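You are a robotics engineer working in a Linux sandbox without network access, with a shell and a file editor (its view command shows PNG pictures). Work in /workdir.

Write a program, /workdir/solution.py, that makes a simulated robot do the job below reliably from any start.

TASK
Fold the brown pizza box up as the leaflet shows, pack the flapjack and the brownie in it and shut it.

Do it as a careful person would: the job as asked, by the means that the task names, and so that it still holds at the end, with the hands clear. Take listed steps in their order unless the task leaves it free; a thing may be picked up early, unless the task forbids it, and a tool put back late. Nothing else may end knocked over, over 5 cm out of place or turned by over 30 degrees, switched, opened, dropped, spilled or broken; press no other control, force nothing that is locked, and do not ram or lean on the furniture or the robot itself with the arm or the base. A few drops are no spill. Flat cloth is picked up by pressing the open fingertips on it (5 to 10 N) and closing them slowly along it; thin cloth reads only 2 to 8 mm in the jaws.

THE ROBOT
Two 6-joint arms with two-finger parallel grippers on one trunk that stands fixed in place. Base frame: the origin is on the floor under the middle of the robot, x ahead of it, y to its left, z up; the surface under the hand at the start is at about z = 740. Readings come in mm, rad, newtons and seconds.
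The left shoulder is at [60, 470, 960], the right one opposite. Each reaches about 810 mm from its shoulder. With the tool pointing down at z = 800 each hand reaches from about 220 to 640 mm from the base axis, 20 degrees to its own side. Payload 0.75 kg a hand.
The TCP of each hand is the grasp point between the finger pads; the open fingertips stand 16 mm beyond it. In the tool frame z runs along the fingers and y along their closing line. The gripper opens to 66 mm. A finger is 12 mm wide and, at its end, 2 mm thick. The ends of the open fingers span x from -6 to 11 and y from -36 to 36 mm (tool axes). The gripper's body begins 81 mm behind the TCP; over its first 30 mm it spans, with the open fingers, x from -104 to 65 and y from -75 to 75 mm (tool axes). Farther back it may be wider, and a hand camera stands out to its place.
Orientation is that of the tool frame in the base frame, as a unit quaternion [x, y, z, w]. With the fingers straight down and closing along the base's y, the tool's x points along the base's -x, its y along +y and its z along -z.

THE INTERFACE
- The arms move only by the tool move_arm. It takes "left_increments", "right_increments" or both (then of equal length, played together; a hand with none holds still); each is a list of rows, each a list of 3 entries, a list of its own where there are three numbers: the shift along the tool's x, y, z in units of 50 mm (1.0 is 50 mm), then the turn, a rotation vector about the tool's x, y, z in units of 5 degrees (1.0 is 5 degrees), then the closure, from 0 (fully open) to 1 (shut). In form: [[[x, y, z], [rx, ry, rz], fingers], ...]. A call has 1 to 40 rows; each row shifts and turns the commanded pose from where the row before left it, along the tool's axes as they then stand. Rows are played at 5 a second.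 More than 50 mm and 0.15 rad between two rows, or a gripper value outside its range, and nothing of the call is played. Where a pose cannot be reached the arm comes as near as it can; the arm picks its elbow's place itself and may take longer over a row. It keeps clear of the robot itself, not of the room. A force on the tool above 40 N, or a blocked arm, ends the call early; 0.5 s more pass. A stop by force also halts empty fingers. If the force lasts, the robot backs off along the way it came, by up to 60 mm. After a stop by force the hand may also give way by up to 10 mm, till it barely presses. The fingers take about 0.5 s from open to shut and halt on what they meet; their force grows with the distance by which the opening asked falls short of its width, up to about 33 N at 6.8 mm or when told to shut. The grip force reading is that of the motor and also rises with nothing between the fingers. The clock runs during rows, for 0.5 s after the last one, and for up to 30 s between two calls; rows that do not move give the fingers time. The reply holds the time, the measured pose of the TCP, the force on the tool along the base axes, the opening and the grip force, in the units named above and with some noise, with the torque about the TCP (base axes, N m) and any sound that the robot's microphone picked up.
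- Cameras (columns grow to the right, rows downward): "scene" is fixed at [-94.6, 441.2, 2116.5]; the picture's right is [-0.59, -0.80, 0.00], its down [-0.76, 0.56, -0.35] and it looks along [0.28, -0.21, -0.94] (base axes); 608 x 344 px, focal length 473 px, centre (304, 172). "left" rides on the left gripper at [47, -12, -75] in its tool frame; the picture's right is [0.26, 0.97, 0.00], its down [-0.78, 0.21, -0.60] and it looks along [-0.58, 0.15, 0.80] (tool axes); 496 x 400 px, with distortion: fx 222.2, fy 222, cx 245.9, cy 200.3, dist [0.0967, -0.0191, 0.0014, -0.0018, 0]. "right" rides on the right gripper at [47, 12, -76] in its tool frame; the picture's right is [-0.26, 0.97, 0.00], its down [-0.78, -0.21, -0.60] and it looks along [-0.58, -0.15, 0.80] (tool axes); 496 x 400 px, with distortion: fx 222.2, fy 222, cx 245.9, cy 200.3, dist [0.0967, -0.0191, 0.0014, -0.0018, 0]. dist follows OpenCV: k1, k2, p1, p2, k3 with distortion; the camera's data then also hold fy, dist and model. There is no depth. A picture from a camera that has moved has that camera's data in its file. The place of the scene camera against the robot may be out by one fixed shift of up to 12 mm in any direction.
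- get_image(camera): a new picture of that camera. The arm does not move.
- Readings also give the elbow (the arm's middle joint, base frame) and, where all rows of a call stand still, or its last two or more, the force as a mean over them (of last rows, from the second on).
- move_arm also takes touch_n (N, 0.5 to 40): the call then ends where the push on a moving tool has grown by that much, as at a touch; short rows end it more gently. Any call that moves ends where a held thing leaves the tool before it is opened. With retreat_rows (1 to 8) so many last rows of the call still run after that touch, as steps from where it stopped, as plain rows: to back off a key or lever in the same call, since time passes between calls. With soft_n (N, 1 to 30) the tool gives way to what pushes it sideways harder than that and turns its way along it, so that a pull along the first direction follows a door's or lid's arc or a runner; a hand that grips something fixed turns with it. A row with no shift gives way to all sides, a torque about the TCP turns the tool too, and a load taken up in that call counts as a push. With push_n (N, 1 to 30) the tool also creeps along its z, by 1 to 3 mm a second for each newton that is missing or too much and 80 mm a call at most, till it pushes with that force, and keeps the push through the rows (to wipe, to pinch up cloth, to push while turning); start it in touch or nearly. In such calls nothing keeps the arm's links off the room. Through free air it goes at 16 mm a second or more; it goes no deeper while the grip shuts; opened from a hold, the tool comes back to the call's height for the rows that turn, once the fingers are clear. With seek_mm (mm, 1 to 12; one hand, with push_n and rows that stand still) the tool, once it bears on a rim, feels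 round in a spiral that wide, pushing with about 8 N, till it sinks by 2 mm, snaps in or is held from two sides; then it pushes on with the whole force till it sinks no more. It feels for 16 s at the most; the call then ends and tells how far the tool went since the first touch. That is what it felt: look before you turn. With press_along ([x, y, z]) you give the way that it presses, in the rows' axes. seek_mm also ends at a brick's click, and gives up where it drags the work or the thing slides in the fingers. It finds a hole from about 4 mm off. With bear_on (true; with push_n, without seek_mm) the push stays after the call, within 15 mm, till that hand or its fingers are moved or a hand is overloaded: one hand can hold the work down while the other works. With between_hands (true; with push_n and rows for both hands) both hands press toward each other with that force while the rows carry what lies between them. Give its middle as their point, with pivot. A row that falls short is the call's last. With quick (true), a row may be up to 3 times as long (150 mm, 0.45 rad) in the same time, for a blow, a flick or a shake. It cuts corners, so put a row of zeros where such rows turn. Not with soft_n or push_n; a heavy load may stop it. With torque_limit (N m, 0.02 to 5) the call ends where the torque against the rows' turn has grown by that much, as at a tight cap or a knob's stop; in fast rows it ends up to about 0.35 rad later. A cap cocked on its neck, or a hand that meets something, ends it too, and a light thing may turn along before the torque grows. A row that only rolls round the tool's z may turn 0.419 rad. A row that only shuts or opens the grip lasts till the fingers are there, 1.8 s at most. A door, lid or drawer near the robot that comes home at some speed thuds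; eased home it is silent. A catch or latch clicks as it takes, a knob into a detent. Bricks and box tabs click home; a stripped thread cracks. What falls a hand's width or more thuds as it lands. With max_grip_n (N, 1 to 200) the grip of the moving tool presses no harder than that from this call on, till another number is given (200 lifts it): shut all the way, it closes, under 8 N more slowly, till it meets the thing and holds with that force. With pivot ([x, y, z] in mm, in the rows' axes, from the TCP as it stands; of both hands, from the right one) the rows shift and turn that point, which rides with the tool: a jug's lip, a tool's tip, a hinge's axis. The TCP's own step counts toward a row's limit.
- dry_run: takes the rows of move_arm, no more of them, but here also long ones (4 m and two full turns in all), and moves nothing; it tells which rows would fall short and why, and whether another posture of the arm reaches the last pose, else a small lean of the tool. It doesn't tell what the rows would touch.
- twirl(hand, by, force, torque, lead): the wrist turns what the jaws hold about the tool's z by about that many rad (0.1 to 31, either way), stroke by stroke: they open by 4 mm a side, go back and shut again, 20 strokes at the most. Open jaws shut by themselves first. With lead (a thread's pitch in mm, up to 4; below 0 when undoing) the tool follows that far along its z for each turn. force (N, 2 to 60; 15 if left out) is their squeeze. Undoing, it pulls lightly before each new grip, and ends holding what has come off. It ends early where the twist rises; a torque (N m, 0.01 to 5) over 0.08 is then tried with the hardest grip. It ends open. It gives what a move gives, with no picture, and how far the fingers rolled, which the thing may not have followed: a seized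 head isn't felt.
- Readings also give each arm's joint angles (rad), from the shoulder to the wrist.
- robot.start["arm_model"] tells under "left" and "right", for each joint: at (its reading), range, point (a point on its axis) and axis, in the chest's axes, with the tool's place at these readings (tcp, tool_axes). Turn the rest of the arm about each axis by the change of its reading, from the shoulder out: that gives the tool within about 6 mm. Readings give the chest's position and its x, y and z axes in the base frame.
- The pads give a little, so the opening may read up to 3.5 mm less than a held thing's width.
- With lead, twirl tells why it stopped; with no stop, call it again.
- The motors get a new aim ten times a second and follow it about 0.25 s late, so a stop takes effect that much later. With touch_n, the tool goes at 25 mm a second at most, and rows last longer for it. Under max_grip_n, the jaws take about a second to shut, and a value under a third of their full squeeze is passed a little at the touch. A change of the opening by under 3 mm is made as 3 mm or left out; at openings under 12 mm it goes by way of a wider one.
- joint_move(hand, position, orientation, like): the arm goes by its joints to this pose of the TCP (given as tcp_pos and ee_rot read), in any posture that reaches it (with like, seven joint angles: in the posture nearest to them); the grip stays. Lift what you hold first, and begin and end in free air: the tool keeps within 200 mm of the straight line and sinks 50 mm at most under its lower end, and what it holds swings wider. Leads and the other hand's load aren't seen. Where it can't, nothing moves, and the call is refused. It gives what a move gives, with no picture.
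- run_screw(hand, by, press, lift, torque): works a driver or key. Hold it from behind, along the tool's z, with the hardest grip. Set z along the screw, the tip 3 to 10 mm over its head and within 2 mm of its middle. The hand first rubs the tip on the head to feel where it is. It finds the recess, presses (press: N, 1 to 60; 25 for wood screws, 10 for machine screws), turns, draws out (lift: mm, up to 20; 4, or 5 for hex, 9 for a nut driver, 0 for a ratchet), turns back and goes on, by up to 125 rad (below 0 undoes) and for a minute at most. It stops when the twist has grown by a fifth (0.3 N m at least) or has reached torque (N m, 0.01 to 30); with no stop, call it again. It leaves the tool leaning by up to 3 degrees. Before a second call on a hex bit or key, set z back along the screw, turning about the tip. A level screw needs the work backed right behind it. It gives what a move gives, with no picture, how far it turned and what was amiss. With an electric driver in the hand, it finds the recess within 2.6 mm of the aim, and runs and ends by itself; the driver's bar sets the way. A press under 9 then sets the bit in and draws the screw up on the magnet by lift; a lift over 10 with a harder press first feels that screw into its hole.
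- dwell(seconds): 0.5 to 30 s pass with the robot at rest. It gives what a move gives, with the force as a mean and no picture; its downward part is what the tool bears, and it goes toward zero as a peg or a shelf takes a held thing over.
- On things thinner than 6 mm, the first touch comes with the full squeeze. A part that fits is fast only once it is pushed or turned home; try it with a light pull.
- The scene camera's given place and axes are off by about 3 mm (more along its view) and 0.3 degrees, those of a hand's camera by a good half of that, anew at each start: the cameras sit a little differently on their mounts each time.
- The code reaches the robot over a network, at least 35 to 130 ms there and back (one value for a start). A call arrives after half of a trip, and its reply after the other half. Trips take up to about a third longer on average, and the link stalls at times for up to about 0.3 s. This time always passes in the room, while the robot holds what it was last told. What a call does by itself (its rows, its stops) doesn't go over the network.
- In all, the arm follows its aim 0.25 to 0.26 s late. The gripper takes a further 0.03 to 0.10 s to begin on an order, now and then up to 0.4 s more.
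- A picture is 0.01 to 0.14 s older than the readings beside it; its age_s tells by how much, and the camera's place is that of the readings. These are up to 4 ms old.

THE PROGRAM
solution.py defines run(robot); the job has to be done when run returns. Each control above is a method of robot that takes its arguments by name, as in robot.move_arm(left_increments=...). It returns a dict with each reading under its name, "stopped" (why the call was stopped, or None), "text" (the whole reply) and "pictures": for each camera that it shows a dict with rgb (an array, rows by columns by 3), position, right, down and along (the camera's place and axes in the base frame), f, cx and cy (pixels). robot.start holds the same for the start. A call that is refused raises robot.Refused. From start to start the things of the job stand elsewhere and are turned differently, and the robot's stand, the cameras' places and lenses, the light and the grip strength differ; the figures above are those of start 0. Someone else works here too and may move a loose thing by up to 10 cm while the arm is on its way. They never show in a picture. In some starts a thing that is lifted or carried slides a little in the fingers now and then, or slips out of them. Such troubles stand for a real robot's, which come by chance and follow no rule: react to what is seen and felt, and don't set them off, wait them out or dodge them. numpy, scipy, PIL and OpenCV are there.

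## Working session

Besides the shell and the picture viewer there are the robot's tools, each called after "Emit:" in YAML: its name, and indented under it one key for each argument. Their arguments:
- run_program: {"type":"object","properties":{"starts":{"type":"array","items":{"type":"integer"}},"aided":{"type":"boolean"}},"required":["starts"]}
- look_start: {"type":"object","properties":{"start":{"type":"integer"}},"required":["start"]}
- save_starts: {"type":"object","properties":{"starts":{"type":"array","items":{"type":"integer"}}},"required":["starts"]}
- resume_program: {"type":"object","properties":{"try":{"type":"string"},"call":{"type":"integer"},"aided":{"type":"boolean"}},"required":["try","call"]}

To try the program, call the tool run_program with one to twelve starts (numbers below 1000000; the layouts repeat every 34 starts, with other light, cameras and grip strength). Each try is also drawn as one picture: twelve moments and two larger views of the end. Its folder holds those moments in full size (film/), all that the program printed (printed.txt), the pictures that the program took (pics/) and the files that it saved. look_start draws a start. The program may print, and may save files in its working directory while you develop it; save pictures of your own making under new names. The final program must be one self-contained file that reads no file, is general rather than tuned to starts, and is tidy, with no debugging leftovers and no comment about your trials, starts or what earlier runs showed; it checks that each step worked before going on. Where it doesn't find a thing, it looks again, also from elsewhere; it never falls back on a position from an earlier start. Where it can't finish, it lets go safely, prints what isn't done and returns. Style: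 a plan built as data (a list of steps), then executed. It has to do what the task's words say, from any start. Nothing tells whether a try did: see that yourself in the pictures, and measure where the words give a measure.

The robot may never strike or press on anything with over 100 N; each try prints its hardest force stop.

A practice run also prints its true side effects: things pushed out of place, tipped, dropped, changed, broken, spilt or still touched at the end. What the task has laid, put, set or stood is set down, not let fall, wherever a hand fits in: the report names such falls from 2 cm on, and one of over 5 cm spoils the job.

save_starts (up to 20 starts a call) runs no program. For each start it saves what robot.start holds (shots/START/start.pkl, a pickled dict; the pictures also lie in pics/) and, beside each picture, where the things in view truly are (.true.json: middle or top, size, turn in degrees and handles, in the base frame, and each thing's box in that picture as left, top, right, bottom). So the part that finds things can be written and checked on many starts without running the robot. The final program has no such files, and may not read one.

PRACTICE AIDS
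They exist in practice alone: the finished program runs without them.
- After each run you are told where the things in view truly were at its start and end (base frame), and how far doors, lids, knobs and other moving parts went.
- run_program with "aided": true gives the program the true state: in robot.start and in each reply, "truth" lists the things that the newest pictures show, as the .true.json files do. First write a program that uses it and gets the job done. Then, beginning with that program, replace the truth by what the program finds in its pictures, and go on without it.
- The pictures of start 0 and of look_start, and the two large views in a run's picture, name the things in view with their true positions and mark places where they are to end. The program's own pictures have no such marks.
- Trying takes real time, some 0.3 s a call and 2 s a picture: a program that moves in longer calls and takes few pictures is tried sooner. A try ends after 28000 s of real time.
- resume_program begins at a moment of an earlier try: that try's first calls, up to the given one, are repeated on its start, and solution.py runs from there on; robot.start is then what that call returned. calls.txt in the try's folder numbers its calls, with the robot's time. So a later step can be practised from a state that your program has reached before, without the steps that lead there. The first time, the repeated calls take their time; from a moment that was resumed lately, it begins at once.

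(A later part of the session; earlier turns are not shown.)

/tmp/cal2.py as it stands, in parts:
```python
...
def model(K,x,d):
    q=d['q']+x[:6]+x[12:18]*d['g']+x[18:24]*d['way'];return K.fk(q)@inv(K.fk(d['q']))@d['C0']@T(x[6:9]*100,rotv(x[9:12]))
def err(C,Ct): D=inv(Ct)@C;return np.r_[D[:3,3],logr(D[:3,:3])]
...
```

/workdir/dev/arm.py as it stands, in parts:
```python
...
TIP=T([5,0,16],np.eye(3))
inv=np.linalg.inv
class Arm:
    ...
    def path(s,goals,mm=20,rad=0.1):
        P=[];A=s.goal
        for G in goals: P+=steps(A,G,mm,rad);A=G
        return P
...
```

```bash
cd /workdir; cat > /tmp/cal3.py <<'E'
import sys;sys.path.insert(0,'/tmp')
from cal2 import *
out=pickle.load(open('/tmp/caldata2.pkl','rb'))
for (run,h),(K,B,D) in out.items():
    G=[d for d in D if d['n']>=45 and d['A'] is not None]
    for d in G:
        t=(inv(d['C0'])@d['M']@TIP)[:3,3];J=np.c_[np.eye(3),-np.cross(np.eye(3),t).T*-1];J=np.c_[np.eye(3),np.array([np.cross(e,t) for e in np.eye(3)]).T]
        d['sig']=np.sqrt(np.trace(J@inv(d['A'])@J.T))
    print(np.sort([d['sig'] for d in G]).round(1))
    G=sorted(G,key=lambda d:d['sig'])[:14]
    Ls=[np.linalg.cholesky(inv(inv(d['A'])+np.diag([.4**2]*3+[.002**2]*3))).T for d in G]
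    for pri in(np.r_[[.04]*6,.017,.017,.04,[.003]*3,[1e-6]*12],np.r_[[.04]*6,.017,.017,.04,[.003]*3,[.01]*6,[.005]*6]):
        f=lambda x:np.r_[np.concatenate([L@err(model(K,x,d),d['Ct']) for L,d in zip(Ls,G)]),x/pri]
        r=least_squares(f,np.zeros(24),loss='soft_l1',f_scale=2,x_scale=pri);x=r.x
        E=np.array([(model(K,x,d)@inv(d['C0'])@d['M']@TIP-d['Ct']@inv(d['C0'])@d['M']@TIP)[:3,3] for d in G])
        print(run[-2:],h,'cost %.0f'%r.cost,np.linalg.norm(E,axis=1).round(1),(x*1e3).round().astype(int))
E
time python3 /tmp/cal3.py
```

```text
[ 0.8  1.   1.1  1.5  1.6  1.7  1.9  2.2  2.2  2.4  2.8  3.3  3.4  3.4  3.9  4.3  4.7  4.8  5.2  6.1  6.6 12.1 38.9]
12 left cost 143 [3.8 1.3 1.2 3.6 2.1 2.7 2.2 5.5 8.4 7.8 7.6 6.1 2.1 2.6] [-24  19 -25  20  66  14  14  37 -62   3  -7  -4   0   0   0   0   0   0   0   0   0   0   0   0]
12 left cost 123 [2.9 0.7 1.  3.8 1.9 1.9 2.6 5.  8.4 7.8 7.4 5.2 1.8 2.1] [-26  37 -31  21  69  10  10  39 -71   3  -6  -4   0  -2   0 -10  -6   0  -1   0   1   0   0  -2]
[ 1.1  1.1  1.1  1.4  1.4  1.5  1.5  1.6  1.8  2.6  2.6  2.9  3.2  3.4  4.3  4.7  5.1  8.6  8.8 10.2 12.2 12.2 36.9 51.8]
12 right cost 31 [0.9 0.4 0.7 0.7 0.6 2.1 0.7 1.6 2.6 0.8 2.3 2.8 5.4 0.9] [-14   4   3  14  21  24  13   6  -4  -1   0   0   0   0   0   0   0   0   0   0   0   0   0   0]
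12 right cost 27 [0.9 0.5 0.8 0.5 0.7 2.3 1.1 1.9 2.2 0.8 2.2 2.9 5.1 1.1] [-14   0   8  14  19  22  12   6  -4  -1   0   0   0   0  -1  -3  -2   0   0   0   0   0  -2  -1]
[ 0.5  1.   1.5  1.7  1.7  1.8  1.9  2.   2.   2.1  2.4  2.5  2.5  3.   3.2  3.5  3.7  4.4  5.6  7.8  8.4  9.  37.1]
20 left cost 79 [1.4 4.  0.8 2.4 5.7 2.5 2.1 3.8 2.5 5.8 3.5 7.9 2.7 5. ] [-39  -7   2  94  20  30  12  -9 -24  -6  -1  -2   0   0   0   0   0   0   0   0   0   0   0   0]
20 left cost 77 [1.4 3.8 0.6 2.7 5.6 2.7 2.3 3.5 2.3 5.7 3.7 7.7 2.7 5.3] [-39  -9   1  94  20  29  10 -11 -22  -5  -2  -1   0   0   0  -4   3   0   0   0   0   0   0   0]
[  0.6   0.6   0.7   0.8   1.    1.3   1.3   1.4   1.5   1.7   2.    2.    2.5   2.5   3.7   4.3   4.8   7.4   8.    9.3   9.4   9.6  53.2 105.2]
20 right cost 97 [1.7 0.6 0.6 1.  1.8 3.1 1.6 4.8 1.  1.7 5.5 2.2 4.4 3.3] [-24   5 -14  50  29  -9  34 -22 -22  -5   4   2   0   0   0   0   0   0   0   0   0   0   0   0]
20 right cost 91 [1.6 0.5 0.8 1.3 1.7 3.  2.  5.  0.7 1.6 5.3 2.3 4.1 3.1] [-25  15 -19  51  31 -11  35 -14 -29  -4   4   2   0  -1   1  -1 -17   0   0   0   0   0   0   1]
real	0m11.741s
user	0m11.510s
sys	0m0.185s
```

```bash
cd /workdir; ls; wc -l dev/*; ls runs | tail -5
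```

```text
dev
log.txt
pics
runs
shots
solution.py
start0
   64 dev/arm.py
    9 dev/base.py
   21 dev/exp.py
   55 dev/flatfit.py
   60 dev/kin.py
    2 dev/lg.sh
    1 dev/mk.sh
   17 dev/mont.py
  277 dev/ops0.py
   20 dev/util.py
  526 total
039_start12
040_start12
041_start12
042_start12
043_start12
```

```bash
cd /workdir; cat dev/kin.py dev/arm.py dev/exp.py
```

```text
import numpy as np
from scipy.spatial.transform import Rotation as Rot
np.set_printoptions(precision=2,suppress=True,linewidth=200)
def rotv(v):
    v=np.asarray(v,float); a=np.linalg.norm(v)
    if a<1e-12: return np.eye(3)
    x,y,z=v/a; K=np.array([[0,-z,y],[z,0,-x],[-y,x,0]])
    return np.eye(3)+np.sin(a)*K+(1-np.cos(a))*K@K
def logr(R): return Rot.from_matrix(R).as_rotvec()
def T(p,R):
    M=np.eye(4);M[:3,:3]=R;M[:3,3]=p;return M
USE=[0,1,3,4,5,6]
class Kin:
    def __init__(s,m,chest):
        s.at=np.array(m['at'])[USE]; s.rng=np.array(m['range'])[USE]
        s.pt=np.array(m['point'])[USE]+chest; s.ax=np.array(m['axis'])[USE]; s.ax/=np.linalg.norm(s.ax,axis=1)[:,None]
        s.T0=T(np.array(m['tcp'])+chest,Rot.from_matrix(np.array(m['tool_axes']).T).as_matrix())
    def chain(s,q):
        M=np.eye(4);pts=[];axs=[]
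        for j in range(6):
            pts.append(M[:3,:3]@s.pt[j]+M[:3,3]);axs.append(M[:3,:3]@s.ax[j])
            R=rotv(s.ax[j]*(q[j]-s.at[j])); M=M@T(s.pt[j]-R@s.pt[j],R)
        return M@s.T0,np.array(pts),np.array(axs)
    def fk(s,q): return s.chain(q)[0]
    def jac(s,q):
        M,p,a=s.chain(q); return M,np.vstack([np.cross(a,M[:3,3]-p).T,a.T])
    def ik(s,G,q):
        q=np.array(q,float);W=np.array([1,1,1,200,200,200.])
        for i in range(60):
            M,J=s.jac(q); e=np.r_[G[:3,3]-M[:3,3],logr(G[:3,:3]@M[:3,:3].T)]*W
            if np.linalg.norm(e)<0.01: break
            J=J*W[:,None]; d=np.linalg.solve(J.T@J+25*np.eye(6),J.T@e); d*=min(1,0.4/np.abs(d).max())
            q=np.clip(q+d,s.rng[:,0],s.rng[:,1])
        return q,np.linalg.norm(e)
    def postures(s,G):
        """Both elbow-up joint solutions (wrist bent either way) for the tool pose G."""
        side=-s.ax[0,2]; w=G[:3,3]-199.8*G[:3,2]-s.pt[1]
        r=np.hypot(w[0],w[1]); d=np.hypot(r,w[2])
        if not 120<d<604: return []
        rise=np.arctan2(w[2],r); up=rise+np.arccos((305.9**2+d*d-300**2)/(2*305.9*d)); fore=rise-np.arccos((300**2+d*d-305.9**2)/(600*d))
        q1=1.375-up; q=np.array([-side*np.arctan2(w[1],w[0]),q1,np.pi/2-fore-q1,0,0,0])
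        M,p,a=s.chain(q); z=a[3]; y=a[4]; F=np.array([np.cross(y,z),y,z]).T
        e=Rot.from_matrix(F.T@G[:3,:3]@M[:3,:3].T@F).as_euler('ZYZ'); out=[]
        for e in (e,np.array([e[0]+np.pi,-e[1],e[2]+np.pi])):
            q[3:]=(e*[1,1,np.sign(a[5]@z)]+np.pi)%(2*np.pi)-np.pi
            if (q>s.rng[:,0]).all() and (q<s.rng[:,1]).all(): out.append(q.copy())
        return out
def pose(r,h): return T(r[h+'_tcp_pos'],Rot.from_quat(r[h+'_ee_rot']).as_matrix())
def joints(r,h): return np.array(r[h+'_joint angles'])[USE]
def row(A,B,g):
    D=np.linalg.inv(A)@B; return [(D[:3,3]/50).tolist(),(np.degrees(logr(D[:3,:3]))/5).tolist(),float(g)]
def interp(A,B,n):
    rv=logr(A[:3,:3].T@B[:3,:3])
    return [T(A[:3,3]+(B[:3,3]-A[:3,3])*k/n,A[:3,:3]@rotv(rv*k/n)) for k in range(1,n+1)]
def steps(A,B,mm=30,rad=0.12):
    return interp(A,B,max(1,int(np.ceil(max(np.linalg.norm(B[:3,3]-A[:3,3])/mm,np.linalg.norm(logr(A[:3,:3].T@B[:3,:3]))/rad)))))
def orient(az,tilt,roll=0):
    "fingers lean toward azimuth az by tilt from straight down; roll 0: closing line level and across az"
    Rz=rotv([0,0,np.radians(az)])
    return Rz@rotv([0,-np.radians(tilt),0])@np.diag([-1.,1,-1])@rotv([0,0,np.radians(roll)])
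SAG=np.array([0,-2.6,-3.0,-6,-3,0])*1e-3
PLAY=np.array([4.2,0.7,2.5,3.4,3.0,6.0])*1e-3
PLAY_LOAD=np.array([0,1.6,2.2,0,0,0])*1e-3
GIVE=np.array([11,4.5,4.7,10,9.5,50])*1e-3
TIP=T([5,0,16],np.eye(3))
inv=np.linalg.inv
class Arm:
    def __init__(s,robot,name):
        s.robot=robot;s.name=name;s.kin=Kin(robot.start['arm_model'][name],np.array([0,0,960.]))
        s.off=np.zeros(6);s.fix=np.eye(4);s.grip=0.;s.cmd=None;s.way=np.zeros(6);s.read(robot.start);s.goal=s.tip();s.qgoal=s.q;s.trim=np.zeros(6);s.load=np.zeros(3)
    def read(s,r):
        s.M=pose(r,s.name);s.q,_=s.kin.ik(s.M,joints(r,s.name));s.force=np.array(r[s.name+'_wrist_force']);s.width=r[s.name+'_grip_width']
    def tip(s): return s.kin.fk(s.q+s.off)@s.fix@TIP
    def weight(s,q):
        M,p,a=s.kin.chain(q);ms=[(p[1]+p[2])/2,(p[2]+p[4])/2,M[:3,3]-M[:3,2]*120]
        return np.array([sum(np.cross(c-p[j],[0,0,-9.8*m])@a[j] for c,m,f in zip(ms,(.8,.8,.9),(1,3,5)) if f>=j)/1e3 for j in range(6)])
    def solve(s,G,q):
        q,e=s.kin.ik(G@inv(TIP)@inv(s.fix),q+s.off); return q-s.off,e
    def command(s,q):
        g=s.weight(q);M,J=s.kin.jac(q);tau=(J[:3].T@s.load+J[3:].T@np.cross(M[:3,:3]@TIP[:3,3],s.load))/1e3
        return s.kin.fk(q+SAG*g+GIVE*tau+s.way*(PLAY+PLAY_LOAD*np.abs(g))+s.trim)
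    def rows(s,poses,grip=None,load=None):
        out=[];l0=s.load;l1=l0 if load is None else np.array(load,float)
        if grip is not None: s.grip=grip
        for k,G in enumerate(poses):
            s.load=l0+(l1-l0)*(k+1)/len(poses)
            q,e=s.solve(G,s.qgoal)
            if e>1: print('UNREACHABLE',s.name,G[:3,3],round(e,1))
            s.way=np.clip(s.way+(q-s.qgoal)/0.002,-1,1);s.qgoal=q;s.goal=G
            C=s.command(q)
            for P in steps(s.cmd,C,48,0.145): out.append(row(s.cmd,P,s.grip));s.cmd=P
        return out
    def path(s,goals,mm=20,rad=0.1):
        P=[];A=s.goal
        for G in goals: P+=steps(A,G,mm,rad);A=G
        return P
class Rig:
    def __init__(s,robot):
        s.robot=robot;s.L=Arm(robot,'left');s.R=Arm(robot,'right');s.r=robot.start;s.jumping=False
    def take(s,r):
        s.r=r;s.L.read(r);s.R.read(r)
        with open('trace.txt','a') as f:
            for a in (s.L,s.R):
                if a.cmd is not None and not s.jumping: print(a.name,r['time_s'],*np.r_[a.kin.ik(a.cmd,a.q)[0],a.q,a.force,r[a.name+'_wrist_torque'],a.load,a.way].round(5),file=f)
        if r['stopped']: print('STOPPED',r['stopped'])
        for line in r['text'].split('\n'):
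            if line and not line.startswith(('left_','right_','time_s','chest','left joints','right joints','stops so far','stopped')): print('TEXT',r['time_s'],line[:200])
    def play(s,rows,**kw):
        n=max(len(v) for v in rows.values())
        for a,v in rows.items(): v+=[[[0,0,0],[0,0,0],a.grip]]*(n-len(v))
        for i in range(0,n,40): s.take(s.robot.move_arm(**{a.name+'_increments':v[i:i+40] for a,v in rows.items()},**kw))
    def go(s,a,*goals,mm=20,grip=None,load=None,**kw): s.play({a:a.rows(a.path(goals,mm),grip,load)},**kw)
    def jump(s,a,G,seed=None):
        qs=[q-a.off for q in a.kin.postures(G@inv(TIP)@inv(a.fix))]
        if not qs: print('NO IK',a.name,G[:3,3]);raise RuntimeError
        q,e=a.solve(G,min(qs,key=lambda q:abs(q[3])) if seed is None else seed)
        a.way=np.sign(q-a.q);C=a.command(q)
        a.cmd=C
        s.take(s.robot.joint_move(hand=a.name,position=C[:3,3].tolist(),orientation=Rot.from_matrix(C[:3,:3]).as_quat().tolist(),like=np.insert(q,2,0).tolist()))
        a.cmd=C;a.goal=G;a.qgoal=q
    def press(s,a,G,force):
        s.go(a,T(G[:3,3]+[0,0,8],G[:3,:3]));s.go(a,T(G[:3,3]+[0,0,-3],G[:3,:3]),mm=4);s.go(a,a.goal,a.goal,load=[0,0,-force])
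    def snap(s,*cams):
        for c in cams: s.r=s.r|s.robot.get_image(camera=c)
REF={'':(0,0),'right side':(86.5,0),'left side':(-86.5,0),'back wall':(0,91.5),'front wall':(0,-91.5)}
SHORT={'right side':'RS','left side':'LS','back wall':'BW','front wall':'FW','inner wall':'IW','wall top':'WT','lid':'LID','right back ear':'rbe','left back ear':'lbe','right front ear':'rfe','left front ear':'lfe','lid flap':'FL','right lid wing':'rw','left lid wing':'lw'}
def true_frame(truth):
    t={x['name'][16:]:x for x in truth if x['name'].startswith('brown pizza box')}
    A=np.array([REF[k] for k in REF if k in t]);B=np.array([t[k].get('pivot',t[k]['centre'])[:2] for k in REF if k in t])
    if len(A)<2: return T(np.r_[t['']['centre'][:2],740],rotv([0,0,np.radians(t['']['yaw'])]))
    a=A-A.mean(0);b=B-B.mean(0);ang=np.arctan2((a[:,0]*b[:,1]-a[:,1]*b[:,0]).sum(),(a*b).sum());R=rotv([0,0,ang])
    return T(np.r_[B.mean(0)-R[:2,:2]@A.mean(0),740],R)
def state(truth):
    t={x['name'][16:]:x for x in truth if x['name'].startswith('brown pizza box')}
    b=t.get('');return (f"box{b['centre']} yaw{b['yaw']} tilt{b['tilt']} " if b else '')+' '.join(f"{SHORT[k]}={t[k]['now']:.0f}" for k in SHORT if k in t and abs(t[k]['now'])>.5)
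CAL12={'left':[-27,21,-30,24,72,5,15,1,-71,7,1,-5],'right':[-14,5,1,13,21,13,-5,15,-9,-1,-1,13]}
def cal12(rig):
    for a in(rig.L,rig.R):
        x=np.array(CAL12[a.name])/1e3;a.off=x[:6];a.fix=T(x[6:9]*100,rotv(x[9:12]));a.goal=a.tip();a.cmd=a.command(a.q);a.grip=float(a.width<30)
def aim(az,tilt,push):
    "fingers toward az by tilt; tool +y as near to the push azimuth as can be"
    d=orient(az,tilt)[:,2];n=np.array([np.cos(np.radians(push)),np.sin(np.radians(push)),0]);h=np.cross([0,0,1],n)
    y=np.cross(h,d);y*=np.sign(y@n)/np.linalg.norm(y);return np.array([np.cross(y,d),y,d]).T
def ang(truth,name):
    return next((x['now'] for x in truth if x['name']=='brown pizza box '+name),None)
```

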